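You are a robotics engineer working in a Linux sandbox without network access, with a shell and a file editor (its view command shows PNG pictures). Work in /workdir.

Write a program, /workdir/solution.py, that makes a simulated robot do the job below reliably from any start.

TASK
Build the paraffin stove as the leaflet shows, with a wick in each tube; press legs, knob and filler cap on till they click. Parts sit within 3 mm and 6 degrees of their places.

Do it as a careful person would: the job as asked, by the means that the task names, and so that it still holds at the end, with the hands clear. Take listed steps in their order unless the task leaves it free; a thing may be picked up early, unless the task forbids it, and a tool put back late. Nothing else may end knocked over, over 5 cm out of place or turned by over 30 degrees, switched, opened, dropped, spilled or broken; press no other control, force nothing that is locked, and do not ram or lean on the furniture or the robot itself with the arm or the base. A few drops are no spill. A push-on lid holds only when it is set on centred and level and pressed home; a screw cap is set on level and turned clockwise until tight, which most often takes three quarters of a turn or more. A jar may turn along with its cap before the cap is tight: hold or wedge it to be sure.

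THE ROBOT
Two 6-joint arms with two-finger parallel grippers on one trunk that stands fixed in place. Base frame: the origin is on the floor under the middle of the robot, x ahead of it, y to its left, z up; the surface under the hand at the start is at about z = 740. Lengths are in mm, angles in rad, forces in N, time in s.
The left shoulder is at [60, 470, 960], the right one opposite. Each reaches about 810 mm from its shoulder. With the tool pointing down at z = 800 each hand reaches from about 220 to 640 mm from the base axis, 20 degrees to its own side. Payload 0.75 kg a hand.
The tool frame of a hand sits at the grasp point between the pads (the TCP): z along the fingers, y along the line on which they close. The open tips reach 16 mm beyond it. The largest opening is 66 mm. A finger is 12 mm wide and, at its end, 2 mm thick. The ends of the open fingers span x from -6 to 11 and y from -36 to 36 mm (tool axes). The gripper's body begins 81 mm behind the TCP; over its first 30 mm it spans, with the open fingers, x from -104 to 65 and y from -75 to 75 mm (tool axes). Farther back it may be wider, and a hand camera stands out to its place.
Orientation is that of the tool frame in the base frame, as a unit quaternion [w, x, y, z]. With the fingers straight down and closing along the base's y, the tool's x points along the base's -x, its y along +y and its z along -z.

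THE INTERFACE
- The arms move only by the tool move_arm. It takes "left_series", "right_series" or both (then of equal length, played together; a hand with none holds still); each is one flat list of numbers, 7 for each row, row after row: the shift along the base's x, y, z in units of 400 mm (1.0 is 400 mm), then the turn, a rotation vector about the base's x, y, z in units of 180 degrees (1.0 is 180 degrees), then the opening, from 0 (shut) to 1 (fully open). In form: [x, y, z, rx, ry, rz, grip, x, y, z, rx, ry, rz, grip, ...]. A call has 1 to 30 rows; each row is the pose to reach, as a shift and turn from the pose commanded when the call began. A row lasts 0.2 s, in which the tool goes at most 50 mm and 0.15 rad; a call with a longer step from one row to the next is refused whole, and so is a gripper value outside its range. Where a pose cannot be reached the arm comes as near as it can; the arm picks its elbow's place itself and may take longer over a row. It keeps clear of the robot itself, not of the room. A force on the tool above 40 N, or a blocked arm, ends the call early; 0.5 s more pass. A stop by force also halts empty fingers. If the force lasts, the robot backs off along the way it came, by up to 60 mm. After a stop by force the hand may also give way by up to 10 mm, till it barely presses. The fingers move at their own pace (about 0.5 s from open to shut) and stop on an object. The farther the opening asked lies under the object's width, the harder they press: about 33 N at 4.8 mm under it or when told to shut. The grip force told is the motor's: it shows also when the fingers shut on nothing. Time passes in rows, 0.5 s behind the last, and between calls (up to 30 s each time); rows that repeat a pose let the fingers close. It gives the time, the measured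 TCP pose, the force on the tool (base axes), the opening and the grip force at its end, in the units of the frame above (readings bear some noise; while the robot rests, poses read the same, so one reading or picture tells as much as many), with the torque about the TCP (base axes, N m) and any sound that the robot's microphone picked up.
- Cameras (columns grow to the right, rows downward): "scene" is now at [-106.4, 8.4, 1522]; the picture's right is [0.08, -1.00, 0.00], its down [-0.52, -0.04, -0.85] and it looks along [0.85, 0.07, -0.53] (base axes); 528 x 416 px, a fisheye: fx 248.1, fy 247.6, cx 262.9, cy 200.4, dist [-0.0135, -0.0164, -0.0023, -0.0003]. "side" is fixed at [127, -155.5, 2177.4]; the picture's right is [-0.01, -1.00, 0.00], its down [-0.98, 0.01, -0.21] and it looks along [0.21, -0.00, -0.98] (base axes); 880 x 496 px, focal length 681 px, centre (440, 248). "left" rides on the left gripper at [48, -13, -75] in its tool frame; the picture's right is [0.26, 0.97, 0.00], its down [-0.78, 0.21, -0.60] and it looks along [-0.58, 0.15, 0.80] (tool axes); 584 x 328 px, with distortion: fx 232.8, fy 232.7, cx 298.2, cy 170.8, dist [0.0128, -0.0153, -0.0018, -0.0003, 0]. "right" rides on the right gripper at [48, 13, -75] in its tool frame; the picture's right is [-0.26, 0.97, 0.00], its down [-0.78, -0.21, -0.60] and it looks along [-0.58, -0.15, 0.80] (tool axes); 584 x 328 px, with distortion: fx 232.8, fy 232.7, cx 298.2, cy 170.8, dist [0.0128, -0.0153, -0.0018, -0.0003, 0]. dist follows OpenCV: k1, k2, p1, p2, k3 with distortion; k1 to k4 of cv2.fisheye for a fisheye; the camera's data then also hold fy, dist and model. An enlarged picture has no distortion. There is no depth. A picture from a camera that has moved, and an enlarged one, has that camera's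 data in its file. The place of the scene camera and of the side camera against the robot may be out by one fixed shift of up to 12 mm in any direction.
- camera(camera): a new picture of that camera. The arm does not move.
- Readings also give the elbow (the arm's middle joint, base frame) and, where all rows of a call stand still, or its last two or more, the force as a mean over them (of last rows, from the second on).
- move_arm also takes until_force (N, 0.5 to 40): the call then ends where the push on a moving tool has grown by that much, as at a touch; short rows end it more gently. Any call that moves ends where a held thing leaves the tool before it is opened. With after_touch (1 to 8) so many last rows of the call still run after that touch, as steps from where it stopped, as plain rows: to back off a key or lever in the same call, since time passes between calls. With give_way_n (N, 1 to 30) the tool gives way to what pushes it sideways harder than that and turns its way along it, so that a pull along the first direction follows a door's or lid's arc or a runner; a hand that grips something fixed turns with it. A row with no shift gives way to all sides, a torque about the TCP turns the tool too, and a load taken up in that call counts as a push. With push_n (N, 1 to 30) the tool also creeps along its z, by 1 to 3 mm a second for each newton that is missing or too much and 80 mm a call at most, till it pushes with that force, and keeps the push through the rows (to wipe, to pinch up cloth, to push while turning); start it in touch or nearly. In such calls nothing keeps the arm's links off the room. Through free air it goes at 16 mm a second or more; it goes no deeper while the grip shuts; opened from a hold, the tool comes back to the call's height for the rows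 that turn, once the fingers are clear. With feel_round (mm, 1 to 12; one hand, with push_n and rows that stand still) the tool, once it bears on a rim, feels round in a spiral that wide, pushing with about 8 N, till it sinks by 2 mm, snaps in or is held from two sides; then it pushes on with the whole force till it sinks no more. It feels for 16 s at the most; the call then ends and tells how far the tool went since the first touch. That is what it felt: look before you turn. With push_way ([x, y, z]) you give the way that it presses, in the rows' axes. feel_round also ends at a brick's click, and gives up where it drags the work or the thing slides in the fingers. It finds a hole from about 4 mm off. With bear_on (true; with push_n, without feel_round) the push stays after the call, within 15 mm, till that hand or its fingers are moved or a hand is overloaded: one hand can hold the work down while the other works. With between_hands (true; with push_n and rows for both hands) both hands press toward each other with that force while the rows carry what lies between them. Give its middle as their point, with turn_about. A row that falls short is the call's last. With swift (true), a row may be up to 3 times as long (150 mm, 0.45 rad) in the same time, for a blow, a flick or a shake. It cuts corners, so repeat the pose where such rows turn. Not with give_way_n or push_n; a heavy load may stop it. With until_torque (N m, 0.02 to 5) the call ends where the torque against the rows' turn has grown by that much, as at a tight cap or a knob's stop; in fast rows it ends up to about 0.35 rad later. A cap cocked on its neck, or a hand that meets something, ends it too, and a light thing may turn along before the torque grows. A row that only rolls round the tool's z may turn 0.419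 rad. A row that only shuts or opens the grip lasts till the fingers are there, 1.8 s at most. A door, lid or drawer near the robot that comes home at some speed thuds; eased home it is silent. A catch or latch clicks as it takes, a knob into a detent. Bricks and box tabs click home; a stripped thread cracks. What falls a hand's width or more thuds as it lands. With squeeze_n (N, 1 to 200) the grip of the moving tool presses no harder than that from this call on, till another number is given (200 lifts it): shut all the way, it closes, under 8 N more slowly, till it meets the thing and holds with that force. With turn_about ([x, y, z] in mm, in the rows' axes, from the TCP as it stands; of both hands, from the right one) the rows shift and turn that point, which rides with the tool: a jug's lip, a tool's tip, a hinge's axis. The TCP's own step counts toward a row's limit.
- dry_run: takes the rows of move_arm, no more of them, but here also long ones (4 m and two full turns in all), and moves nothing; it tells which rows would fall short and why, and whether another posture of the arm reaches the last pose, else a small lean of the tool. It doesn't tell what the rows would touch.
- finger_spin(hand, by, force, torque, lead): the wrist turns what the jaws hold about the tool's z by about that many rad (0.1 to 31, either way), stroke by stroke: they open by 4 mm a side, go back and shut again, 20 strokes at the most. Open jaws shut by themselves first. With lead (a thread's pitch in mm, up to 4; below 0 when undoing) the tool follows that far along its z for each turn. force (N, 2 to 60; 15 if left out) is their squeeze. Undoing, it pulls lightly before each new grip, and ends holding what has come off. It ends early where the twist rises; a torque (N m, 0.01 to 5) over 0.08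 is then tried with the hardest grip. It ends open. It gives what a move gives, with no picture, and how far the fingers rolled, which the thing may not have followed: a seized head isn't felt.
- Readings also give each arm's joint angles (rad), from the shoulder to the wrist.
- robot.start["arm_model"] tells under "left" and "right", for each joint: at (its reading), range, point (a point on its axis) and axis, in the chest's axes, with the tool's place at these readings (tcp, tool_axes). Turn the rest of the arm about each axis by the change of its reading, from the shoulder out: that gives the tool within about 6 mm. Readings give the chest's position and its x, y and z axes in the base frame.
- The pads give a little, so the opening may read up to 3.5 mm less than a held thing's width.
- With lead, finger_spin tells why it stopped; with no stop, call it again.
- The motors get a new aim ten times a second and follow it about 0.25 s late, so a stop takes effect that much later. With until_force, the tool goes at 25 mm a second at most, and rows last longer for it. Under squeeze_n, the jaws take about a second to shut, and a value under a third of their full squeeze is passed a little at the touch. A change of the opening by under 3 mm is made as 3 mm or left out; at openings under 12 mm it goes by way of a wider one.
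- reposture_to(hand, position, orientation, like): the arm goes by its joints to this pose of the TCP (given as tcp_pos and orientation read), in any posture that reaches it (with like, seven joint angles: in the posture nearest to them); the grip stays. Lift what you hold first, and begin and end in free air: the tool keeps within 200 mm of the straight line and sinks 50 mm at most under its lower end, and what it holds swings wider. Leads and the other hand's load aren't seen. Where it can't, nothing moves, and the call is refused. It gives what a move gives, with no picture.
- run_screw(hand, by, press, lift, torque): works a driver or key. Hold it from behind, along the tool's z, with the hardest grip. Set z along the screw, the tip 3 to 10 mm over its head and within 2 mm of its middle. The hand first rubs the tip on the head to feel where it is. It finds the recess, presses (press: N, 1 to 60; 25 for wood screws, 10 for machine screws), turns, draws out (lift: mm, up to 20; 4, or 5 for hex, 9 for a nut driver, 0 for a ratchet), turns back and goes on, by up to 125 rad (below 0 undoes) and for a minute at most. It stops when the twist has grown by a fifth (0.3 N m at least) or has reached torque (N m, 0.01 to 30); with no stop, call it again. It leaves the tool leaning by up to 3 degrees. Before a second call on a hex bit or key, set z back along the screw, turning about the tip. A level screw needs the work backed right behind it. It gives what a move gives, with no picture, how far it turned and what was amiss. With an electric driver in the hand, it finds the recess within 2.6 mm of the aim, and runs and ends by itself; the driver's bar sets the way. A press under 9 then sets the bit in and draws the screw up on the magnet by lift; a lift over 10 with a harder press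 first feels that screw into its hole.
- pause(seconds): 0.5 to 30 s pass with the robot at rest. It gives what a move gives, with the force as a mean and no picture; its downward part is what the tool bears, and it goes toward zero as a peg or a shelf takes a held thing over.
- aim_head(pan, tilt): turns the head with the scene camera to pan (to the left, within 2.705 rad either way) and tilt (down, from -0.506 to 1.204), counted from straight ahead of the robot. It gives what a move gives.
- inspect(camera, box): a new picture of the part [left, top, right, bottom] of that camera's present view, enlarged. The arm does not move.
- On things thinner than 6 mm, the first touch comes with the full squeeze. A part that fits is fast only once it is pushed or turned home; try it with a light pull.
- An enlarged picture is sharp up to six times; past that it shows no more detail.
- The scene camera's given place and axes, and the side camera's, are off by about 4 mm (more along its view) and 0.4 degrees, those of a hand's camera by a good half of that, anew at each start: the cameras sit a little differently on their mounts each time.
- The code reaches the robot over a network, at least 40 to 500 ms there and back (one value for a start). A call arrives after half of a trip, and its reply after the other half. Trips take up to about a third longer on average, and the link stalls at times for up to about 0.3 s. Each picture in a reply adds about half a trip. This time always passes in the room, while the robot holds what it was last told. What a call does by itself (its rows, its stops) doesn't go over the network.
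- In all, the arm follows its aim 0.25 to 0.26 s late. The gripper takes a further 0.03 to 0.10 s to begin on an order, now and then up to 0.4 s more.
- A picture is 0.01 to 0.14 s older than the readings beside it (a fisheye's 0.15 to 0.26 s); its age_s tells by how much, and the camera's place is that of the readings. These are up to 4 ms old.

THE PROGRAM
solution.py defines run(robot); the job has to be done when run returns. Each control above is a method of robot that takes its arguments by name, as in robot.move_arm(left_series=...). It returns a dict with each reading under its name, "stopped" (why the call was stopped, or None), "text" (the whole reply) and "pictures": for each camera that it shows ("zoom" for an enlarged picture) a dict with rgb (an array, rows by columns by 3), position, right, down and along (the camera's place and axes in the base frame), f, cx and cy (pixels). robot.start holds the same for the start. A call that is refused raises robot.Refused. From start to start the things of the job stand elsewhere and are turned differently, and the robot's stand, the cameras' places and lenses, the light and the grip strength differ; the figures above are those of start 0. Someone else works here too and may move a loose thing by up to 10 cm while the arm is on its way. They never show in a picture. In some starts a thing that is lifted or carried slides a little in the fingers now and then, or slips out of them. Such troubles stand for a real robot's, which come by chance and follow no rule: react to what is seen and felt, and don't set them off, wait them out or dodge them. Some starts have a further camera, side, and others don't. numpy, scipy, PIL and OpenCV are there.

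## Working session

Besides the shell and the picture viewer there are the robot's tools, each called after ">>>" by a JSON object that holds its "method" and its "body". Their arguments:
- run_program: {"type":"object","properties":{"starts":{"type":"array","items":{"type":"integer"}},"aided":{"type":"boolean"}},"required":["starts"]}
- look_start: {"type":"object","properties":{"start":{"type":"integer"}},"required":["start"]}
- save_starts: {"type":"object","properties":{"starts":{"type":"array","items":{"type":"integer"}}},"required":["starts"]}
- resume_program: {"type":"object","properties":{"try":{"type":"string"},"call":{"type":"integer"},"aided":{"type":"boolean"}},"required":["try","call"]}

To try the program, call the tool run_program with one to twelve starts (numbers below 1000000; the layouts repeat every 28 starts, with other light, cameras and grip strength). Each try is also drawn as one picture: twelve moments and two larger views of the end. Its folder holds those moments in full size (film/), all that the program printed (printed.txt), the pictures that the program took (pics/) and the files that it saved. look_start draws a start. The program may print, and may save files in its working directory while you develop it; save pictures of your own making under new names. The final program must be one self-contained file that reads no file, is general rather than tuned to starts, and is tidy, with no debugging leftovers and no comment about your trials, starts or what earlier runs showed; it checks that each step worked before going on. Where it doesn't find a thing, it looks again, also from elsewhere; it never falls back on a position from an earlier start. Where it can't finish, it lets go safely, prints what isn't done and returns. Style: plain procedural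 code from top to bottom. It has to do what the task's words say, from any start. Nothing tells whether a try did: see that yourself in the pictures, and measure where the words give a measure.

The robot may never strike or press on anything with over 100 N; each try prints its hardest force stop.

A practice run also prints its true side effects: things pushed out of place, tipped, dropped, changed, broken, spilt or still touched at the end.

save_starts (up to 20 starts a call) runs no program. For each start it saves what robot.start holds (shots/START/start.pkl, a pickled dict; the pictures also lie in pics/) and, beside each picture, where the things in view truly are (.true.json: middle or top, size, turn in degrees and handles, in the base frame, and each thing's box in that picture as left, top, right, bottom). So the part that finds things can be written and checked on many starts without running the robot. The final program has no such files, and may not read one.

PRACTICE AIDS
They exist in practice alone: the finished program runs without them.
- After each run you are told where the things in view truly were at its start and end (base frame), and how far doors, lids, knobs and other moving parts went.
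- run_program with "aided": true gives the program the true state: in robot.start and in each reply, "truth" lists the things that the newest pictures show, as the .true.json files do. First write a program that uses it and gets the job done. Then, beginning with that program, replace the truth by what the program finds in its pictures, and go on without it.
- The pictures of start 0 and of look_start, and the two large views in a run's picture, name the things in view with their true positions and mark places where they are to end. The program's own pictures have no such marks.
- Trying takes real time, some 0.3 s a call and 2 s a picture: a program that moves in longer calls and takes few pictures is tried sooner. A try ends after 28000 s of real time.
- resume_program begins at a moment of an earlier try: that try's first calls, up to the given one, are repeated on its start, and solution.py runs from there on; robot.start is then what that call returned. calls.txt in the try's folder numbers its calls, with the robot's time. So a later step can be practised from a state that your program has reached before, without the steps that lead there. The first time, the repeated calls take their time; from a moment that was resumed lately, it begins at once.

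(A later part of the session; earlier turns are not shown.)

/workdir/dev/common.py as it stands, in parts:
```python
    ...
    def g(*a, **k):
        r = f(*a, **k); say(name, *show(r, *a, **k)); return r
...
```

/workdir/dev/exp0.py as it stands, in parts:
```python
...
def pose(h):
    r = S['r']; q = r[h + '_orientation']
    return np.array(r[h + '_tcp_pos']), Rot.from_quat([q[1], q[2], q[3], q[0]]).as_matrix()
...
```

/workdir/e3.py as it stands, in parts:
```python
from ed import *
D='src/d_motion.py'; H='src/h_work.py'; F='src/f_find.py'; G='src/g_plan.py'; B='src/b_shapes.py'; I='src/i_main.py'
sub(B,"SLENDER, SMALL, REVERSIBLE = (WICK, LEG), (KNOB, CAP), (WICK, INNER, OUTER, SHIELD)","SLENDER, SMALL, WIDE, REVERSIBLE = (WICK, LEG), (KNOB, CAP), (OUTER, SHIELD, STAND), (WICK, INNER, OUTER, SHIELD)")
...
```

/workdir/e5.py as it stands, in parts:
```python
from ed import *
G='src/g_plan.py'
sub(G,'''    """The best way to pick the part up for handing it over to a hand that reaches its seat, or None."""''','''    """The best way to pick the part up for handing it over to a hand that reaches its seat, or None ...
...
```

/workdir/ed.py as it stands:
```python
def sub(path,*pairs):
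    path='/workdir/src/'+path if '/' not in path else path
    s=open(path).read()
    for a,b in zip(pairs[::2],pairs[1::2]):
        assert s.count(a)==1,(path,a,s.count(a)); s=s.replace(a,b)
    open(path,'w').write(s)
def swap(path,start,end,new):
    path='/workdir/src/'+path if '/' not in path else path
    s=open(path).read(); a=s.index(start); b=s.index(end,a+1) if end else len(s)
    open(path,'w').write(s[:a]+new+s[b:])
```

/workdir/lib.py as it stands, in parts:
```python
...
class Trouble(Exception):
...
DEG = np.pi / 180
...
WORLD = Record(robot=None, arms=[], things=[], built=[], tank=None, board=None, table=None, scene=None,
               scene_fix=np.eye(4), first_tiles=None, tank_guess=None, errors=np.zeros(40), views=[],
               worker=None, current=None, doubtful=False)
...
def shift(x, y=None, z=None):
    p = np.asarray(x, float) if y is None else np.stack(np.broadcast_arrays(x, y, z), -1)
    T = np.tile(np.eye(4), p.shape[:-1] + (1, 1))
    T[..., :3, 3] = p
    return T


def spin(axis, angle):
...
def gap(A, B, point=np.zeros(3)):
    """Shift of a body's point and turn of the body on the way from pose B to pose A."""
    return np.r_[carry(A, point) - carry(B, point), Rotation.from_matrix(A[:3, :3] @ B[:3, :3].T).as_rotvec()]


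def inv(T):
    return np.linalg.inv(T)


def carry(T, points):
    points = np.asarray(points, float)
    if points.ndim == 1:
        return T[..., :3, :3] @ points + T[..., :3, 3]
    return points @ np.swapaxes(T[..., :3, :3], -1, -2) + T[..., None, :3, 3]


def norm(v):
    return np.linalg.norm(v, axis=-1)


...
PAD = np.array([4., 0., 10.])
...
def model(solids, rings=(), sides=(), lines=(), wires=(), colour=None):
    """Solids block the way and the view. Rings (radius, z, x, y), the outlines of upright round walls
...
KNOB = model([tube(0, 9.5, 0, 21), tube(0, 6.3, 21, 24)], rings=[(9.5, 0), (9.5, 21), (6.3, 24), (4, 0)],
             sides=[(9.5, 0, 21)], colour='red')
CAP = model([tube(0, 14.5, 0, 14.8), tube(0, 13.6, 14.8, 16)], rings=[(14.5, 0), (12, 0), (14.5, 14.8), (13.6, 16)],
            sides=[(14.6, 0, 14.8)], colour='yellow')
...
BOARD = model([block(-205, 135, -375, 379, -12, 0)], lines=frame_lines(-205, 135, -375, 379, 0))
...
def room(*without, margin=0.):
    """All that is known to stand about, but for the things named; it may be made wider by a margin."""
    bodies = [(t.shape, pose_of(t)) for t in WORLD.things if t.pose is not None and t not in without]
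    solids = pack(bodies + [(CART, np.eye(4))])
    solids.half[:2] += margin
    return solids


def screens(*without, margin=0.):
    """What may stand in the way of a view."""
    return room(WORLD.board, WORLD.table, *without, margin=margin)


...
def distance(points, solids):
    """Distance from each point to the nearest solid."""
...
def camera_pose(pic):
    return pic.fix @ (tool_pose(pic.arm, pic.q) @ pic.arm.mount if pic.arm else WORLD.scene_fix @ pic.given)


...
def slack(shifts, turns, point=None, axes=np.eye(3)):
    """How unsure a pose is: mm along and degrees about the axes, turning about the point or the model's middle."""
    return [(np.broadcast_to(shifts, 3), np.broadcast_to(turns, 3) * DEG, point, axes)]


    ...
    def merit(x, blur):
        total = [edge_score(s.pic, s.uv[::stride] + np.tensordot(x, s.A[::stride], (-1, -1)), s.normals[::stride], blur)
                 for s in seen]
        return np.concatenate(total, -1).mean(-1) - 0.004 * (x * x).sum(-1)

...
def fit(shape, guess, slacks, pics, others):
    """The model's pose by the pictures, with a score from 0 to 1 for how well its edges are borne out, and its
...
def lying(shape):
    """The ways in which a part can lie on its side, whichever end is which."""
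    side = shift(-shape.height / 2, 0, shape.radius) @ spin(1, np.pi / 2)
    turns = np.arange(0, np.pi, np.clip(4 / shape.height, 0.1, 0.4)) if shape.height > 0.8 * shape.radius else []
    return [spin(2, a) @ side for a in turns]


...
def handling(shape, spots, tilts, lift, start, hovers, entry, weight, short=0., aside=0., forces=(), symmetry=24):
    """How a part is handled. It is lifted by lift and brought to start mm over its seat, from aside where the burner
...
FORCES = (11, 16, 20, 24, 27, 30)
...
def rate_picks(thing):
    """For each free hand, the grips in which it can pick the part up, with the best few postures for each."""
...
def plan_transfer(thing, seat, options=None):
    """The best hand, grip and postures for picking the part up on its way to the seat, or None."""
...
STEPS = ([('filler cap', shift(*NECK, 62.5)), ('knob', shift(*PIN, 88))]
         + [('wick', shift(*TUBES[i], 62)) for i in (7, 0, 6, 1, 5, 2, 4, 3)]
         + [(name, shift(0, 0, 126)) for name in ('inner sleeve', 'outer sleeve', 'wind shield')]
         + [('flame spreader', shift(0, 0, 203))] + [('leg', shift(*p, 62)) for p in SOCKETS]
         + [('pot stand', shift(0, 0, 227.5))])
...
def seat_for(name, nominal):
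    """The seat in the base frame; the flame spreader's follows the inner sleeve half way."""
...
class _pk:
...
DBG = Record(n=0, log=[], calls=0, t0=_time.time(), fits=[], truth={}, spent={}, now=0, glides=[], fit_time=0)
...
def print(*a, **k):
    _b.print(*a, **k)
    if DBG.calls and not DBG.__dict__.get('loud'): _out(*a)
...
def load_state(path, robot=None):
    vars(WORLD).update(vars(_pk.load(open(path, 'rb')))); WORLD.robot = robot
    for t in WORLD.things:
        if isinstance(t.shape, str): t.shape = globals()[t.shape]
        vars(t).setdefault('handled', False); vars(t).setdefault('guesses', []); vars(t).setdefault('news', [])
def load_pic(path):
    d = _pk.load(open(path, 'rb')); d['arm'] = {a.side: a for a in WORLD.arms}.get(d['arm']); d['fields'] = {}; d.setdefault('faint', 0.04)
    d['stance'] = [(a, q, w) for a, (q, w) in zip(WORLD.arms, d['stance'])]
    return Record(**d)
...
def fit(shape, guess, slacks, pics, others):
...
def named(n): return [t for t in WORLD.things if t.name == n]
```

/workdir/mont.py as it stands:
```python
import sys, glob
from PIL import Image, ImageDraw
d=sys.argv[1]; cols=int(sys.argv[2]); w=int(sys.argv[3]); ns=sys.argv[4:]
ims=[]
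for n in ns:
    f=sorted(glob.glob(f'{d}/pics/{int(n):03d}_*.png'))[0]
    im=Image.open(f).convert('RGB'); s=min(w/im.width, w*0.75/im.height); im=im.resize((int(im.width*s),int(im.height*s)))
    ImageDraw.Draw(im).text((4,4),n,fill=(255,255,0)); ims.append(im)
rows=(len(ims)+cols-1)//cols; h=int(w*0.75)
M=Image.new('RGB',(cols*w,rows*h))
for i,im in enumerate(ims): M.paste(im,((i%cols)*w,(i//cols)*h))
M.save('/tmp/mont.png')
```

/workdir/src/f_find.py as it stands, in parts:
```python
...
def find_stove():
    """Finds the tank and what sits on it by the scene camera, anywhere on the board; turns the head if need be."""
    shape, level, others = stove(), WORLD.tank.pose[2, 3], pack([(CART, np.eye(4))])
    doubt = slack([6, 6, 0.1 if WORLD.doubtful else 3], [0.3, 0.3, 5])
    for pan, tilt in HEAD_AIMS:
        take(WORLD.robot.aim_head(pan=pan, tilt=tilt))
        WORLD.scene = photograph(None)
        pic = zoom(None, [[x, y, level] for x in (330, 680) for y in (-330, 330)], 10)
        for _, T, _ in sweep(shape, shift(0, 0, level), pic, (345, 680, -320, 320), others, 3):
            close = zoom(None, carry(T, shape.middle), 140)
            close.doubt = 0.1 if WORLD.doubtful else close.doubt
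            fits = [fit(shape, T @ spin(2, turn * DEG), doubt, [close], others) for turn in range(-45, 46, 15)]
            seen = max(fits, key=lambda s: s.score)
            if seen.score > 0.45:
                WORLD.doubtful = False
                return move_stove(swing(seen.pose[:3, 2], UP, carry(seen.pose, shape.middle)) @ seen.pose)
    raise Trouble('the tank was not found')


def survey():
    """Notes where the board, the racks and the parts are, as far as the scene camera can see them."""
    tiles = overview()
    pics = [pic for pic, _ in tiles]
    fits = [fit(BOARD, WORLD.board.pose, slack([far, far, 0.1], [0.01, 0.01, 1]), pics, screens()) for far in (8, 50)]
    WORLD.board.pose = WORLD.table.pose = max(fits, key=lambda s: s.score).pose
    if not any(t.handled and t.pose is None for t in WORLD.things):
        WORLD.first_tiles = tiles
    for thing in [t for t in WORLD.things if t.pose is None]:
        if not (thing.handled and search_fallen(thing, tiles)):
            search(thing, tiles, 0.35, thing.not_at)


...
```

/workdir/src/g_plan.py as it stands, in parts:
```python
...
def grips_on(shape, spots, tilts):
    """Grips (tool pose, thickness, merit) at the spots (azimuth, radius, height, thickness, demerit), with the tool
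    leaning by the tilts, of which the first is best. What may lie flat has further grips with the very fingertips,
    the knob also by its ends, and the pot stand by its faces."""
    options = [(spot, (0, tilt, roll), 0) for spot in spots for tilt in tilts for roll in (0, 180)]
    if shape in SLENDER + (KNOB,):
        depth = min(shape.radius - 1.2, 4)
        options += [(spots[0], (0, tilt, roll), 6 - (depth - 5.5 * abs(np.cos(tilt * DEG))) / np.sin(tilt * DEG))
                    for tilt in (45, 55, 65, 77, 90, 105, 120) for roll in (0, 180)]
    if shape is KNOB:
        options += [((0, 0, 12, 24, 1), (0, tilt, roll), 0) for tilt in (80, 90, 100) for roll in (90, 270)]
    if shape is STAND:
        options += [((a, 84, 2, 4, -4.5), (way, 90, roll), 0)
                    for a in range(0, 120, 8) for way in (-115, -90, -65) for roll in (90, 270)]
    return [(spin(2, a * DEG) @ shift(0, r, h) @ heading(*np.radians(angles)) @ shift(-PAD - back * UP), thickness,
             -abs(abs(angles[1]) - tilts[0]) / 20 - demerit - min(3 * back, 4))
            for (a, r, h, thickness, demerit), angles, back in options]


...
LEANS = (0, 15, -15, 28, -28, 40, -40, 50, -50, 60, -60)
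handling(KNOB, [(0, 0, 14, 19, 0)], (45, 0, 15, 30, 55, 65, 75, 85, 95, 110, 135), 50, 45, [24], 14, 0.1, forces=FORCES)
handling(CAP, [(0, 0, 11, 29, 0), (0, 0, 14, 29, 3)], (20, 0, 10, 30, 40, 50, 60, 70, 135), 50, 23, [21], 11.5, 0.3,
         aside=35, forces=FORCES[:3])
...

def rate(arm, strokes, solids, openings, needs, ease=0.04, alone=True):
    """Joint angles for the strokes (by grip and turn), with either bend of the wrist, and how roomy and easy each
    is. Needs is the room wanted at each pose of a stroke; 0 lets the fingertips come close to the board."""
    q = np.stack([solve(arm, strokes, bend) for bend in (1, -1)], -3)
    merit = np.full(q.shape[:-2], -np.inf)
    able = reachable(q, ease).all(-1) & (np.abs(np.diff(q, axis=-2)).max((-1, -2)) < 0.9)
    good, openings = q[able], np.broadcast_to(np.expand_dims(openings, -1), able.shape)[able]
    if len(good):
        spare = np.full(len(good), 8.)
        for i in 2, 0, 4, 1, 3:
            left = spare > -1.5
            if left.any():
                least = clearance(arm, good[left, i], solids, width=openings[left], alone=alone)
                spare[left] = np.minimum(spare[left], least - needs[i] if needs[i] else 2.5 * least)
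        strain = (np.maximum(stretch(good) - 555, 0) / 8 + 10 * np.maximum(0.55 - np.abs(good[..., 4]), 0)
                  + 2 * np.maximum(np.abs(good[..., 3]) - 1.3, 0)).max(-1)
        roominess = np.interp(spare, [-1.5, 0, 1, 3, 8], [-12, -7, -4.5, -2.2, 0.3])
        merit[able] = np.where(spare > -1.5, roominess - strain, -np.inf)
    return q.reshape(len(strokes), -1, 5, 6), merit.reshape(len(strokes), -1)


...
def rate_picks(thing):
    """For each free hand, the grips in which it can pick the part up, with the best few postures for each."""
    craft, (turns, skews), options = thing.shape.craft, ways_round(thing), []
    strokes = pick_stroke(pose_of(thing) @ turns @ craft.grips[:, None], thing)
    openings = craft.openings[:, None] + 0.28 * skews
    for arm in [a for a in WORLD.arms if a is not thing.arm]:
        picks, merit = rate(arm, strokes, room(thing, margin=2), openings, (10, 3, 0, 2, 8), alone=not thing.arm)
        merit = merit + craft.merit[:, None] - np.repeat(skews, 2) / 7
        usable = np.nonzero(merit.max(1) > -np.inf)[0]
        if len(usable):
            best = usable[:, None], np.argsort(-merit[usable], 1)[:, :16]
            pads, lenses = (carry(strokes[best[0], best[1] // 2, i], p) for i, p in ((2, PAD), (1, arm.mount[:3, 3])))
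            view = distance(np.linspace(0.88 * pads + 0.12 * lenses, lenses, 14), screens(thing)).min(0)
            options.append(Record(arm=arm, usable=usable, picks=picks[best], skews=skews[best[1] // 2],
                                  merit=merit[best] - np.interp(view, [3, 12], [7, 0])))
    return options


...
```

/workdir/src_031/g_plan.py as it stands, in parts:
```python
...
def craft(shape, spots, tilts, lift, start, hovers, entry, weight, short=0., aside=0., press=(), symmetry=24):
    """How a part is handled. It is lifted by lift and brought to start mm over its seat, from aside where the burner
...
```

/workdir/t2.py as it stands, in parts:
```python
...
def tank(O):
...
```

View /workdir/runs/036_start139/film.png

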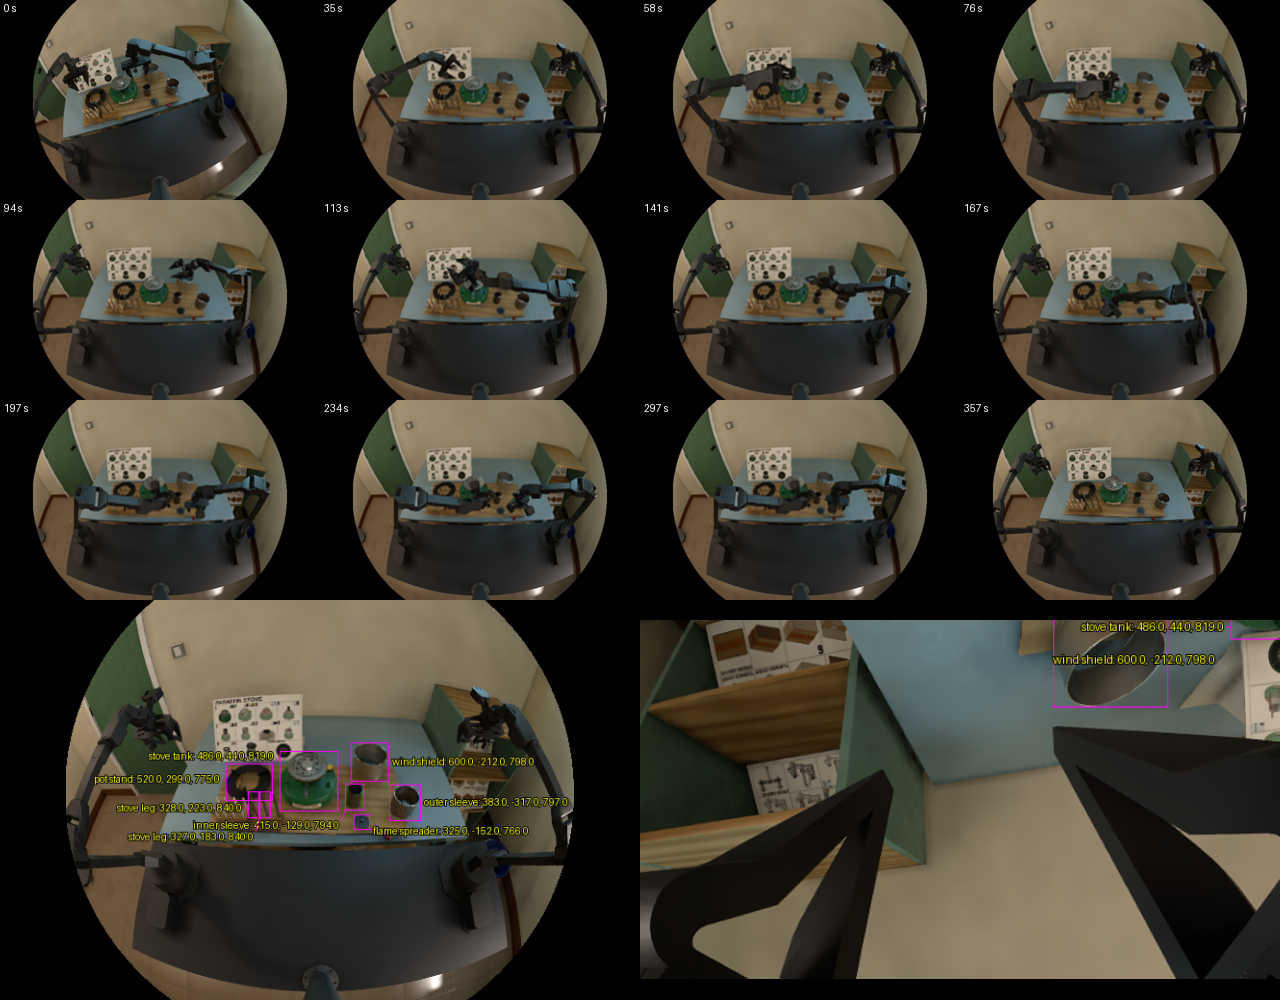

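```bash
cd /workdir; cat > t68.py <<'E'
import lib,glob,pickle
from lib import *
DBG.quiet=True
load_state('runs/036_start139/s1_127.state')
log,fits,_=lib._pk.load(open('runs/036_start139/log.pkl','rb'))
k=named('knob')[0]; print('survey',carry(inv(WORLD.board.pose)@k.pose,KNOB.middle),k.pose[:3,2], 'board',WORLD.board.pose[:3,3])
by={}
for f in fits:
    if f['shape']=='KNOB' and f['pics'][0]>127:
        n=sum(len(u) for u in f['uv']); v=f['score']*n/(n+8)
        if v>by.get(f['pics'][0],(0,))[0]: by[f['pics'][0]]=(v,f)
for a in WORLD.arms: a.q=a.aim=a.rest
poses=[]
for p,(v,f) in by.items():
    T=inv(WORLD.board.pose)@f['pose']; k.pose=f['pose']; k.examined=True; poses.append(f['pose'])
    print(p,f['n'],round(v,2),carry(T,KNOB.middle),T[:3,2],'gap',distance(carry(k.pose,KNOB.beads),room(k)).min().round(1),[(o.arm.side,o.merit.max().round(1)) for o in rate_picks(k)],flush=True)
pickle.dump(poses,open('/tmp/knob139.pkl','wb'))
E
python3 t68.py; N=$(ls runs/036_start139/pics | grep zoom.png | cut -c1-3 | tail -8 | tr '\n' ' '); python3 mont.py runs/036_start139 4 400 $N; sed -n 25,60p src/b_shapes.py
```

```text
survey [-216.65 -289.89    4.44] [0.61 0.79 0.02] board [483.93  37.48 752.2 ]
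133 91 0.65 [-213.53 -293.02   -3.04] [0.6  0.8  0.01] gap -3.5 []
137 132 0.69 [-213.68 -292.7    -2.92] [ 0.59  0.81 -0.  ] gap -3.3 []
141 173 0.7 [-213.74 -292.91   -3.37] [0.59 0.81 0.01] gap -3.2 []
145 219 0.68 [-213.77 -292.98   -3.85] [0.59 0.81 0.02] gap -3.2 []
149 250 0.66 [-213.63 -292.08   -3.79] [0.61 0.79 0.04] gap -3.5 []
153 302 0.73 [-213.21 -293.02   -2.86] [ 0.6   0.8  -0.01] gap -3.8 []
157 345 0.68 [-213.79 -292.94   -4.11] [ 0.6   0.8  -0.04] gap -3.1 []
161 386 0.66 [-213.64 -292.74   -3.5 ] [0.59 0.81 0.01] gap -3.3 []
165 428 0.63 [-213.5  -292.69   -2.86] [0.6  0.8  0.01] gap -3.5 []
169 469 0.65 [-213.41 -292.54   -3.52] [0.6  0.8  0.03] gap -3.7 []
172 502 0.71 [-213.13 -292.34   -3.29] [0.6  0.8  0.02] gap -3.9 []
175 551 0.66 [-213.74 -292.55   -3.36] [ 0.59  0.81 -0.01] gap -3.2 []
179 596 0.68 [-213.25 -293.25   -2.12] [ 0.61  0.79 -0.05] gap -3.7 []
                beads.append(carry(T, [[x, y, z] for x in (-half[0], 0, half[0]) for y in (-half[1], half[1])]))
                continue
            for r in [half[0]] + ([inner] if half[0] - 20 > inner > 20 else []):
                beads.append(carry(T, polar(r, np.linspace(0, 2 * np.pi, int(r / 3.3) + 4, endpoint=False), z)))
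    beads = np.vstack(beads)
    return Record(solids=solids, rings=[(*r, 0, 0)[:4] for r in rings], sides=[(*s, 0, 0)[:5] for s in sides],
                  lines=np.array(lines, float).reshape(-1, 2, 3), wires=[(*w, 0, 0)[:4] for w in wires], colour=colour,
                  beads=beads, middle=(beads.min(0) + beads.max(0)) / 2, height=beads[:, 2].max(),
                  radius=norm(beads[:, :2]).max())


TUBES = polar(38.5, (22.5 + 45 * np.arange(8)) * DEG)[:, :2]
SOCKETS = polar(88., np.array([0, 120, 240]) * DEG)[:, :2]
NECK, PIN = np.array([46., -79.7]), np.array([-108., 0.])
FINS = np.array([60, 180, 300]) * DEG

TANK = model(
    [tube(0, 112, 0, 44), tube(0, 104, 44, 54), tube(0, 85, 54, 61), tube(0, 74.5, 123, 126), tube(73, 74.5, 126, 132),
     tube(52.5, 54, 126, 132), tube(0, 21, 126, 135), tube(0, 25, 126, 130), tube(7.8, 11, 54, 74, *NECK),
     tube(0, 3, 88, 102, *PIN), block(-119, -20, -6.5, 6.5, 85, 88)]
    + [tube(4.25, 6.8, 60, 128.5, *p) for p in TUBES] + [tube(5.25, 8.9, 54, 84, *p) for p in SOCKETS],
    rings=[(21, 135), (74.5, 132), (74.5, 123), (54, 132), (54, 126), (7.7, 74, *NECK), (10.9, 72.8, *NECK),
           (2, 102, *PIN), (3, 88, *PIN)]
    + [(r, z, *p) for p in TUBES for r, z in ((4.25, 126.8), (6.8, 128.5))]
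    + [(r, z, *p) for p in SOCKETS for r, z in ((5.25, 82.7), (8.9, 84))],
    sides=[(112, 10, 30), (11, 62, 72, *NECK), (3, 89, 100, *PIN)] + [(8.9, 66, 82, *p) for p in SOCKETS],
    lines=frame_lines(-119, -20, -6.5, 6.5, 87.8))
WICK = model([tube(0, 4, 0, 83)], rings=[(3, 83), (3, 0)], sides=[(3.95, 1, 82)], colour='white')
LEG = model([tube(0, 5, 0, 166), tube(0, 3, 166, 177)], rings=[(2, 177), (5, 166), (4, 0)],
            sides=[(5, 1, 166), (3, 167, 176)])
KNOB = model([tube(0, 9.5, 0, 21), tube(0, 6.3, 21, 24)], rings=[(9.5, 0), (9.5, 21), (6.3, 24), (4, 0)],
             sides=[(9.5, 0, 21)], colour='red')
CAP = model([tube(0, 14.5, 0, 14.8), tube(0, 13.6, 14.8, 16)], rings=[(14.5, 0), (12, 0), (14.5, 14.8), (13.6, 16)],
            sides=[(14.6, 0, 14.8)], colour='yellow')
INNER, OUTER, SHIELD = (model([tube(r - 0.6, r + 0.2, 0, h - 1)], sides=[(r, 4, h - 4)], wires=[(r, 1.2), (r, h - 1.2)])
                        for r, h in ((27.6, 85), (48.5, 90), (69.1, 92)))
```

View /tmp/mont.png

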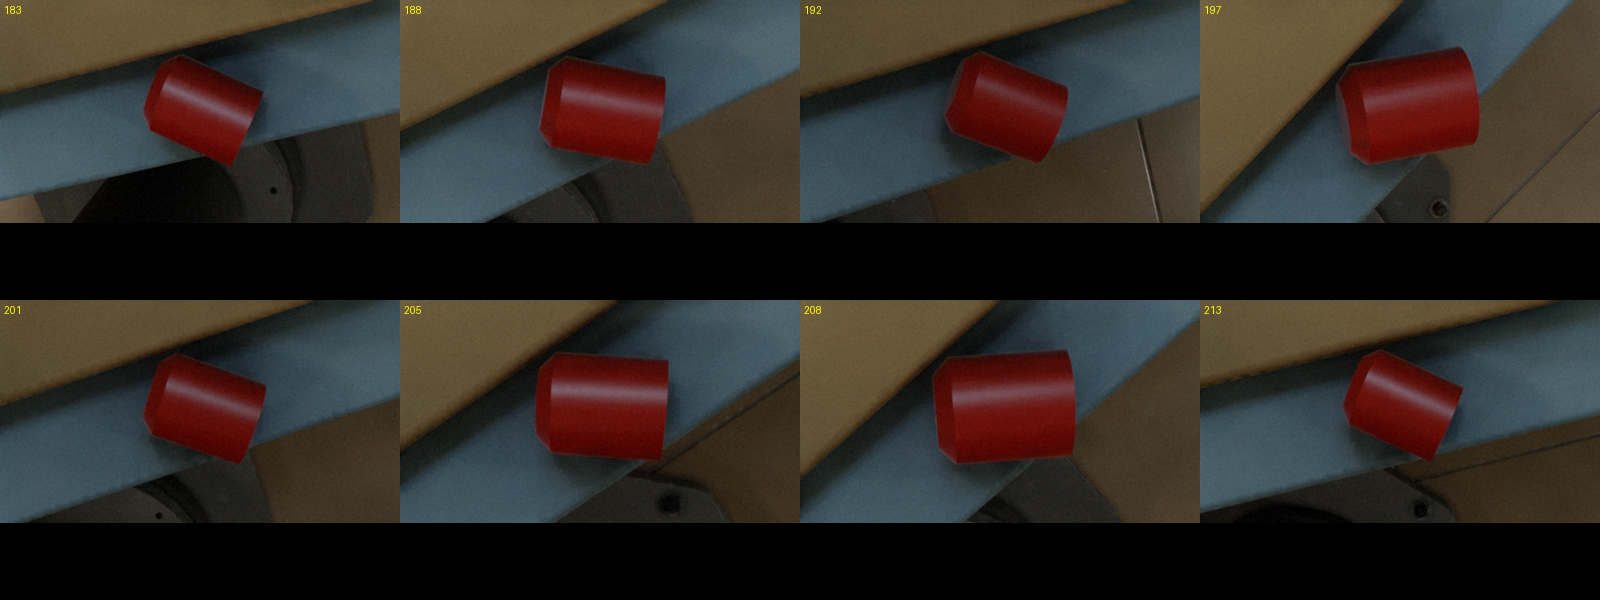

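```bash
cd /workdir; cat > t69.py <<'E'
import lib,glob,pickle,os
from lib import *
DBG.quiet=True
EDGE=model(BOARD.solids,lines=[[(-205,y,0),(-205,y+20,0)] for y in range(-375,360,20)])
for d in sorted(glob.glob('runs/036_start*'))+sorted(glob.glob('runs/03[01]_start*')):
    fs=glob.glob(d+'/s0_*.state')
    if not fs or not os.path.exists(d+'/log.pkl'): continue
    load_state(fs[0]); log,fits,_=lib._pk.load(open(d+'/log.pkl','rb'))
    out=[]
    for p in sorted({p for f in fits if f['shape'] in('KNOB','CAP') for p in f['pics']}):
        pic=load_pic(f'{d}/p{p}.pic')
        if not pic.arm or pic.fix[0,3]!=0: continue
        pic.doubt=0
        s=fit(EDGE,WORLD.board.pose,slack([5,.01,.01],.001),[pic],screens())
        if s.count>40 and s.score>.4:
            e=carry(inv(WORLD.board.pose),camera_pose(pic)[:3,3]); c=carry(inv(WORLD.board.pose),pic.camera[:3,3])
            out.append(f'{gap(s.pose,WORLD.board.pose)[0]:.1f}(y{e[1]:.0f} {(e[0]+205)/e[2]:.1f})')
    print(d[5:],'tank',gap(WORLD.tank.pose,WORLD.board.pose)[[0,1,5]]*[1,1,57],*out[:7],flush=True)
E
python3 t69.py
```

```text
036_start134 tank [-0.09 -1.14 -0.03] -1.0(y-142 0.4) -3.8(y-7 -0.5) -2.1(y14 -0.3) -2.9(y15 -0.4) 2.0(y217 0.8)
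036_start139 tank [5.54 1.27 0.1 ] 4.9(y8 -0.5) 5.7(y-43 0.3) 5.9(y-16 0.4) 6.4(y-345 0.2) 6.3(y-258 0.2) 6.3(y-273 0.2) 6.6(y-333 0.3)
036_start140 tank [-0.34 -1.49  0.47] -0.4(y-19 -0.1) 0.2(y-3 0.0) -17.2(y234 0.9)
036_start152 tank [1.12 1.05 0.13] 0.1(y-11 -0.5)
036_start166 tank [ 3.36  2.19 -0.16] 0.2(y-204 -0.3) -15.9(y217 0.7)
030_start36 tank [ 0.04 -0.33  0.04] 0.1(y-129 0.0) 1.1(y-13 0.3) 0.8(y26 -0.5) 0.7(y23 -0.6) 0.8(y199 0.7)
030_start38 tank [0.06 1.38 0.1 ] -0.9(y-14 -0.4) 0.6(y27 0.1) 1.0(y-43 0.2) 1.2(y-46 0.3) 2.6(y209 1.3)
030_start40 tank [6.91 1.87 0.05] 4.9(y-138 -0.2) 5.6(y-23 -0.1) 5.3(y-47 -0.1) -16.9(y203 0.9)
030_start42 tank [ 1.25  2.51 -0.11] 0.1(y-59 -0.7) -0.1(y-255 -0.6) -18.5(y228 1.1) -18.5(y228 1.1)
030_start44 tank [ 1.6   3.54 -0.  ] 2.1(y-131 0.4) 2.0(y-97 0.5) 2.5(y238 1.1)
030_start45 tank [1.74 1.6  0.21] -1.1(y167 -0.2) 0.9(y110 -0.1)
030_start46 tank [7.44 0.8  0.2 ] 9.7(y-216 0.6) 10.2(y-201 0.7) 4.7(y-122 -0.3) 4.8(y-148 -0.3) -14.1(y198 1.3)
030_start49 tank [-43.06  32.52  -1.41] 1.7(y-23 0.1) -22.7(y238 0.9)
030_start51 tank [0.91 1.56 0.06] 0.8(y170 0.0) 0.7(y210 -0.0) 6.0(y238 1.1)
030_start52 tank [ 1.57  1.7  -0.01] 1.0(y26 -0.3) -0.3(y-50 -1.2) -1.4(y242 -1.5)
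030_start53 tank [ 0.44  1.98 -0.13] 0.3(y-84 -0.0) 2.5(y205 0.7)
030_start54 tank [ 0.83  1.6  -0.05] 0.4(y-208 -0.3) 1.3(y-13 0.1) 2.4(y-40 0.6) 1.7(y241 1.1)
```

```bash
cd /workdir; grep -n "def frame_lines" -A5 src/b_shapes.py; cat > t70.py <<'E'
import lib,glob,time
from lib import *
DBG.quiet=True
B2=model(BOARD.solids,lines=list(BOARD.lines)+[[(-205,-375,-12),(-205,379,-12)]])
for d in sorted(glob.glob('runs/036_start*'))+sorted(glob.glob('runs/03[01]_start*')):
    fs=glob.glob(d+'/b_*.state')
    if not fs: continue
    load_state(fs[0]); 
    if not getattr(WORLD,'first_tiles',None): print(d,'no tiles'); continue
    pics=[p for p,_ in WORLD.first_tiles]; T=WORLD.tank.pose; out=[]
    for p in pics: vars(p).setdefault('faint',.04)
    for B in BOARD,B2:
        for far in 2,8,50:
            r=fit(B,T,slack([far,far,.1],[.01,.01,1]),pics,screens(*WORLD.things[3:])); g=gap(r.pose,T); out.append(f'{r.score:.2f} {g[0]:5.1f} {g[1]:4.1f} |')
    print(d[5:].ljust(12),*out,flush=True)
E
python3 t70.py
```

```text
12:def frame_lines(x0, x1, y0, y1, z):
13-    corners = [(x0, y0, z), (x1, y0, z), (x1, y1, z), (x0, y1, z)]
14-    return [(corners[i - 1], corners[i]) for i in range(4)]
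15-
16-
17-def model(solids, rings=(), sides=(), lines=(), wires=(), colour=None):
036_start134 0.69  -0.0  1.0 | 0.69  -0.0  1.1 | 0.69   0.1  1.2 | 0.69  -0.3  1.2 | 0.69  -0.3  1.2 | 0.69  -0.7  1.5 |
036_start139 0.57  -5.1 -1.1 | 0.57  -5.5 -1.3 | 0.56  -3.6 -1.2 | 0.56  -3.9 -1.2 | 0.56  -4.4 -1.3 | 0.56  -4.4 -1.3 |
036_start140 0.52   0.1  0.8 | 0.52   0.2  0.9 | 0.52  -0.2  0.2 | 0.55   0.5  1.3 | 0.54   0.1  0.6 | 0.54   0.1  0.5 |
036_start152 0.61  -1.0 -0.9 | 0.61  -1.1 -1.1 | 0.37 -45.4 -1.6 | 0.60  -1.5 -0.9 | 0.60  -2.1 -1.1 | 0.60  -3.0 -1.2 |
036_start166 0.66  -2.8 -1.9 | 0.64  -2.0 -1.8 | 0.67  -3.4 -2.2 | 0.65  -1.4 -1.8 | 0.66  -3.3 -2.1 | 0.67  -3.3 -2.2 |
030_start36  0.13  -2.2 -2.0 | 0.19   2.8 -12.1 | 0.28 -10.3 -66.4 | 0.13  -0.2 -0.4 | 0.17  -0.8 -15.5 | 0.44  56.9 -69.4 |
030_start38  0.17   0.3  2.7 | 0.37   0.7 30.8 | 0.43  53.9 32.1 | 0.16   0.8  2.7 | 0.34  14.7 30.2 | 0.46  54.0 32.3 |
030_start40  0.14  -2.1 -2.6 | 0.23   9.8 -16.6 | 0.46  63.0 40.9 | 0.13   4.4 -1.6 | 0.17  23.4 -6.2 | 0.44  64.3 40.9 |
030_start42  0.13   4.3  0.4 | 0.21   8.8 -1.8 | 0.62   9.9 -66.4 | 0.27   7.5 -1.6 | 0.28   8.5 -3.0 | 0.64   8.4 -66.0 |
030_start44  0.10   1.7 -0.4 | 0.43  16.4 34.6 | 0.63  14.8 40.2 | 0.14   1.4 -3.0 | 0.44  17.2 35.8 | 0.63  15.2 40.2 |
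030_start45  0.18  -2.9 -0.1 | 0.19  10.0 -2.4 | 0.62  48.0 51.4 | 0.13   1.2 -0.9 | 0.18  10.2 -1.0 | 0.63  47.8 51.4 |
030_start46  0.12   4.2 -2.2 | 0.17  11.4 -8.7 | 0.27 -51.1 -59.2 | 0.11   1.6 -1.8 | 0.30  15.2 -7.4 | 0.44  16.1 -60.0 |
030_start49  0.18   1.2 -1.0 | 0.19   1.2 -1.9 | 0.65  50.6 -54.5 | 0.16   1.2 -1.0 | 0.15   4.8 -2.2 | 0.63  53.6 -54.5 |
030_start51  0.11   2.5 -0.6 | 0.18   7.9 -8.6 | 0.30   9.5 -58.2 | 0.11   1.7 -1.7 | 0.16   7.4 -11.4 | 0.28  11.5 -57.1 |
030_start52  0.21   4.0 -2.2 | 0.66   5.6 -23.5 | 0.63   7.7 -24.0 | 0.31   5.1  0.7 | 0.65   5.6 -23.4 | 0.64   7.5 -24.0 |
030_start53  0.18  -1.7  0.2 | 0.24  -1.3 -13.8 | 0.43  51.6 47.4 | 0.14   1.3 -1.4 | 0.18   7.9 -14.1 | 0.46  50.9 47.5 |
030_start54  0.67   2.4  0.5 | 0.67   2.5  0.5 | 0.65   3.1  0.9 | 0.67   1.5  0.3 | 0.67   2.2  0.6 | 0.67   2.3  0.6 |
```

```bash
cd /workdir; python3 - <<'E'
from ed import *
sub('f_find.py', """    WORLD.board.pose = WORLD.table.pose = max(fits, key=lambda s: s.score).pose
""", """    seen = max(fits, key=lambda s: s.score)
    if seen.score > 0.45 and norm((seen.pose - WORLD.board.pose)[:2, 3]) > 12:
        WORLD.board.pose = WORLD.table.pose = seen.pose
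""", '''    """Notes where the board, the racks and the parts are, as far as the scene camera can see them."""
''', '''    """Notes where the racks and the parts are, as far as the scene camera can see them. The board is taken to lie
    square under the tank's first place, which is measured more finely, unless it is plainly seen elsewhere."""
''')
E
./build.sh; cat > t71.py <<'E'
import lib,glob,pickle,time
from lib import *
DBG.quiet=True
load_state('runs/036_start139/s1_127.state')
WORLD.board.pose=WORLD.table.pose=WORLD.tank.pose
k=named('knob')[0]; WORLD.current=k
for a in WORLD.arms: a.q=a.aim=a.rest
seat=seat_for(*STEPS[1])
for spots in [(0, 0, 14, 19, 0)], [(0, 0, 14, 19, 0),(0,0,8,19,3)], [(0, 0, 14, 19, 0),(0,0,7,19,3),(0,0,4,19,5)]:
  handling(KNOB, spots, (45, 0, 15, 30, 55, 65, 75, 85, 95, 110, 135), 50, 45, [24], 14, 0.1, forces=FORCES)
  for T in pickle.load(open('/tmp/knob139.pkl','rb'))[:4]:
    k.pose=T; k.examined=True; t=time.time()
    p=plan_transfer(k,seat)
    print(len(spots),'gap',distance(carry(k.pose,KNOB.beads),room(k)).min().round(1),[(o.arm.side,o.merit.max().round(1)) for o in rate_picks(k)],p and (p.merit.round(1),carry(p.grip,PAD),p.skew,p.opening),round(time.time()-t,1),flush=True)
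E
python3 t71.py
```

```text
1 gap -0.6 [('right', np.float64(-11.8))] None 1.2
1 gap -0.4 [('right', np.float64(-11.4))] None 1.2
1 gap -0.9 [('right', np.float64(-11.8))] None 1.1
1 gap -1.5 [('right', np.float64(-12.0))] None 1.1
2 gap -0.6 [('right', np.float64(-11.8))] (np.float64(-22.2), array([0., 0., 8.]), np.int64(14), np.float64(28.92)) 1.7
2 gap -0.4 [('right', np.float64(-11.4))] (np.float64(-21.8), array([0., 0., 8.]), np.int64(14), np.float64(28.92)) 1.7
2 gap -0.9 [('right', np.float64(-11.8))] None 1.7
2 gap -1.5 [('right', np.float64(-12.0))] None 1.7
3 gap -0.6 [('right', np.float64(-11.8))] (np.float64(-17.0), array([0., 0., 4.]), np.int64(28), np.float64(32.84)) 2.3
3 gap -0.4 [('right', np.float64(-11.4))] (np.float64(-17.1), array([0., 0., 4.]), np.int64(28), np.float64(32.84)) 2.3
3 gap -0.9 [('right', np.float64(-11.8))] (np.float64(-17.0), array([0., 0., 4.]), np.int64(28), np.float64(32.84)) 2.2
3 gap -1.5 [('right', np.float64(-12.0))] (np.float64(-18.1), array([0., 0., 4.]), np.int64(28), np.float64(32.84)) 2.1
```

```bash
cd /workdir; cat > t72.py <<'E'
import lib,glob,pickle,time,sys
from lib import *
DBG.quiet=True
name=sys.argv[1]; st=sys.argv[2]
load_state(glob.glob(f'runs/036_start{st}/s0_*.state')[0])
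WORLD.board.pose=WORLD.table.pose=WORLD.tank.pose
k=named(name)[0]; WORLD.current=k; k.examined=True
for t in named('knob')+named('filler cap'):
    if t is not k: t.pose=None
for a in WORLD.arms: a.q=a.aim=a.rest
rng=np.random.default_rng(3); poses=[]
while len(poses)<int(sys.argv[3]):
    way=spin(2,rng.uniform(0,7))@lying(KNOB)[0] if name=='knob' else np.eye(4)
    P=WORLD.board.pose@shift(rng.uniform(-232,-212),rng.uniform(-330,120),-12)@way
    g=distance(carry(P,k.shape.beads),room(k,WORLD.table)).min()
    if -.5<g<(2 if len(poses)%2 else 12): poses.append(P)
KT=(45, 0, 15, 30, 55, 65, 75, 85, 95, 110, 135); CT=(20, 0, 10, 30, 40, 50, 60, 70, 135)
sets=[[(0, 0, 14, 19, 0)], [(0, 0, 14, 19, 0),(0,0,5,19,4)],[(0, 0, 14, 19, 0),(0,0,5,19,4),(0,0,19,19,3)]] if name=='knob' else [[(0, 0, 11, 29, 0), (0, 0, 14, 29, 3)]]
for spots in sets:
    if name=='knob': handling(KNOB, spots, KT, 50, 45, [24], 14, 0.1, forces=FORCES)
    r=[]; t=time.time()
    for P in poses:
        k.pose=P; r.append(max([o.merit.max() for o in rate_picks(k)],default=-99))
    print(len(k.shape.craft.grips),np.array(r).round().astype(int).tolist(),round((time.time()-t)/len(poses),1),flush=True)
print([(int(carry(inv(WORLD.board.pose)@P,k.shape.middle)[0]),int(carry(inv(WORLD.board.pose)@P,k.shape.middle)[1]),int(np.arctan2(P[1,2],P[0,2])/DEG)) for P,m in zip(poses,r) if m<-12])
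E
(python3 t72.py knob 139 30 > o1.txt & python3 t72.py knob 140 30 > o2.txt; wait); cat o1.txt o2.txt; (python3 t72.py 'filler cap' 139 24 > o1.txt & python3 t72.py 'filler cap' 140 24 > o2.txt; wait); cat o1.txt o2.txt
```

```text
84 [-6, -9, -11, -9, -2, -5, -7, -99, -11, -6, -4, -99, -3, -8, -3, -6, -2, -4, -2, -7, -5, -99, -4, -17, -4, -2, -4, -9, -2, -24] 3.1
128 [-6, -9, -11, -9, -2, -5, -7, -99, -11, -6, -4, -99, -3, -6, -3, -6, -2, -4, -2, -7, -5, -99, -4, -11, -4, -2, -4, -9, -2, -10] 4.2
172 [-6, -9, -11, -9, -2, -5, -7, -99, -11, -6, -4, -99, -3, -6, -3, -6, -2, -4, -2, -7, -5, -99, -4, -11, -4, -2, -4, -9, -2, -10] 3.9
[(-214, -272, 84), (-216, 91, 68), (-214, -121, 82)]
84 [-5, -9, -12, -11, -2, -5, -7, -19, -7, -4, -5, -15, -3, -8, -3, -6, -2, -4, -3, -8, -6, -99, -5, -17, -5, -2, -4, -11, -2, -21] 2.4
128 [-5, -9, -12, -11, -2, -5, -7, -19, -7, -4, -5, -15, -3, -6, -3, -6, -2, -4, -3, -8, -6, -99, -5, -11, -5, -2, -4, -11, -2, -10] 3.1
172 [-5, -9, -12, -11, -2, -5, -7, -19, -7, -4, -5, -15, -3, -6, -3, -6, -2, -4, -3, -8, -6, -99, -5, -11, -5, -2, -4, -11, -2, -10] 4.8
[(-214, -272, 86), (-216, 91, 70), (-214, -121, 85)]
72 [0, -2, 0, -2, 0, -99, 0, -1, 0, -7, -1, -99, 0, -1, -3, -1, -1, -6, -4, -1, -6, 0, 0, -2] 0.8
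[(-217, 100, -12), (-218, 89, -12)]
72 [0, -3, 0, -3, 0, -99, 0, -2, 0, -7, -1, -16, 0, -3, -4, -1, -1, -9, -5, -2, -6, 0, -1, -2] 0.7
[(-217, 100, -53), (-218, 89, -53)]
```

```bash
cd /workdir; python3 - <<'E'
from ed import *
sub('g_plan.py', """        options += [((0, 0, 12, 24, 1), (0, tilt, roll), 0) for tilt in (80, 90, 100) for roll in (90, 270)]
""", """        options += [((0, r, 12, 24, 1 + abs(r)), (0, tilt, roll), 0)
                    for r in (0, -3.5, 3.5) for tilt in (80, 90, 100) for roll in (90, 270)]
""", """handling(KNOB, [(0, 0, 14, 19, 0)], (45, 0, 15, 30, 55, 65, 75, 85, 95, 110, 135), 50, 45, [24], 14, 0.1, forces=FORCES)
""", """handling(KNOB, [(0, 0, 14, 19, 0), (0, 0, 5, 19, 5)], (45, 0, 15, 30, 55, 65, 75, 85, 95, 110, 135),
         50, 45, [24], 14, 0.1, forces=FORCES)
""", '''    """For each free hand, the grips in which it can pick the part up, with the best few postures for each."""
''', '''    """For each free hand, the grips in which it can pick the part up, with the best few postures for each. After
    some failures the hand may pass closer to other things."""
''', """    openings = craft.openings[:, None] + 0.28 * skews
""", """    openings, solids = craft.openings[:, None] + 0.28 * skews, room(thing, margin=2 * (thing.failures < 3))
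""", "rate(arm, strokes, room(thing, margin=2), openings,", "rate(arm, strokes, solids, openings,")
E
./build.sh; python3 - <<'E'
s=open('/workdir/t72.py').read()
a=s.index('KT=(')
s=s[:a]+'''for k.failures in 0,3:
    r=[]; t=time.time()
    for P in poses:
        k.pose=P; r.append(max([o.merit.max() for o in rate_picks(k)],default=-99))
    print(len(k.shape.craft.grips),np.array(r).round().astype(int).tolist(),round((time.time()-t)/len(poses),1),flush=True)
print([(int(carry(inv(WORLD.board.pose)@P,k.shape.middle)[0]),int(carry(inv(WORLD.board.pose)@P,k.shape.middle)[1]),int(np.arctan2(P[1,2],P[0,2])/DEG)) for P,m in zip(poses,r) if m<-12])
'''
open('/workdir/t72.py','w').write(s)
E
export OMP_NUM_THREADS=1 OPENBLAS_NUM_THREADS=1; (python3 t72.py knob 139 30 > o1.txt & python3 t72.py 'filler cap' 139 24 > o2.txt; wait); cat o1.txt o2.txt
```

```text
152 [-6, -7, -8, -9, -2, -5, -7, -9, -11, -6, -4, -19, -3, -7, -3, -6, -2, -4, -2, -7, -5, -9, -4, -12, -4, -2, -4, -9, -2, -11] 1.5
152 [-6, -4, -5, -7, -2, -3, -6, -7, -9, -4, -3, -13, -3, -5, -3, -5, -2, -3, -2, -5, -5, -8, -3, -10, -2, -2, -2, -7, -2, -11] 1.6
[(-216, 91, 68)]
72 [0, -2, 0, -2, 0, -99, 0, -1, 0, -7, -1, -99, 0, -1, -3, -1, -1, -6, -4, -1, -6, 0, 0, -2] 0.3
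72 [0, -1, 0, 0, 0, -99, 0, 0, 0, -2, -1, -99, 0, 0, -1, -1, 0, -2, -2, 0, -2, 0, 0, -1] 0.3
[(-217, 100, -12), (-218, 89, -12)]
```

```bash
cd /workdir; cat > t73.py <<'E'
import lib,glob,os,re
from lib import *
seen={}
for d in sorted(glob.glob('runs/0[23]*_start*')):
    if not os.path.exists(d+'/log.pkl'): continue
    fs=glob.glob(d+'/s0_*.state')
    if not fs: continue
    try: W=lib._pk.load(open(fs[0],'rb')); log,fits,_=lib._pk.load(open(d+'/log.pkl','rb'))
    except Exception: continue
    n0=int(fs[0].split('_')[-1][:-6]); r=[]
    for nm,S in ('CAP',CAP),('KNOB',KNOB):
        F=[f for f in fits if f['shape']==nm and f['pics'][0]>n0 and f['score']>.55 and sum(len(u) for u in f['uv'])>60 and f['pose'][2,3]<785]
        r.append(tuple(carry(inv(W.board.pose)@F[0]['pose'],S.middle).round().astype(int).tolist()) if F else None)
    seen[int(d.split('start')[1])]=r
for k,v in sorted(seen.items(),key=lambda kv:kv[0]%28): print(k%28,k,*v,end=' | ')
E
python3 t73.py
```

```text
0 0 (-219, 102, 1) (-220, -31, -3) | 0 140 (-219, 97, 1) (-219, -37, -4) | 1 1 (-189, -14, 8) (-184, 53, 10) | 2 30 (-218, -19, 2) (-184, -100, 10) | 3 3 (-214, -136, 2) (-202, 31, 9) | 4 32 (-201, -60, 8) (-166, -114, 11) | 5 5 (-217, 147, 2) (-226, 99, -5) | 6 34 (-179, -21, 8) (-192, -109, 5) | 7 35 (-192, -58, 8) (-187, -120, 9) | 8 36 (-197, -133, 8) (-202, -2, 9) | 9 37 (-217, 244, 2) (-177, 56, 9) | 10 38 (-219, 35, 2) (-182, -13, 9) | 12 40 (-180, -62, 8) (-217, -20, -3) | 12 152 (-185, -64, 7) (-223, -22, -2) | 13 41 (-182, -55, 8) (-180, 0, 9) | 14 42 (-214, 12, 3) (-193, -122, 6) | 15 43 (-192, -20, 10) (-221, -241, -1) | 16 44 (-194, 15, 7) (-163, -111, 10) | 17 45 (-220, 172, 1) (-230, -32, -4) | 18 46 (-209, -135, 2) (-186, -95, 9) | 19 47 (-190, -108, 9) (-189, 65, 9) | 20 20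 (-198, 118, 8) (-116, 181, 10) | 21 49 (-192, -18, 7) (-11, -204, 8) | 22 22 (-190, -96, 8) (-193, 13, 9) | 22 134 (-191, -97, 9) (-194, 11, 9) | 23 51 (-219, 151, 1) (3, -177, 9) | 24 52 (-184, 45, 9) (-231, 139, -3) | 25 53 (-189, -63, 7) (-231, 29, -4) | 26 54 (-169, -58, 8) (-185, -18, 5) | 26 166 (-167, -57, 8) (-182, -17, 8) | 27 139 (-211, 71, 3) (-214, -293, -3) | 
```

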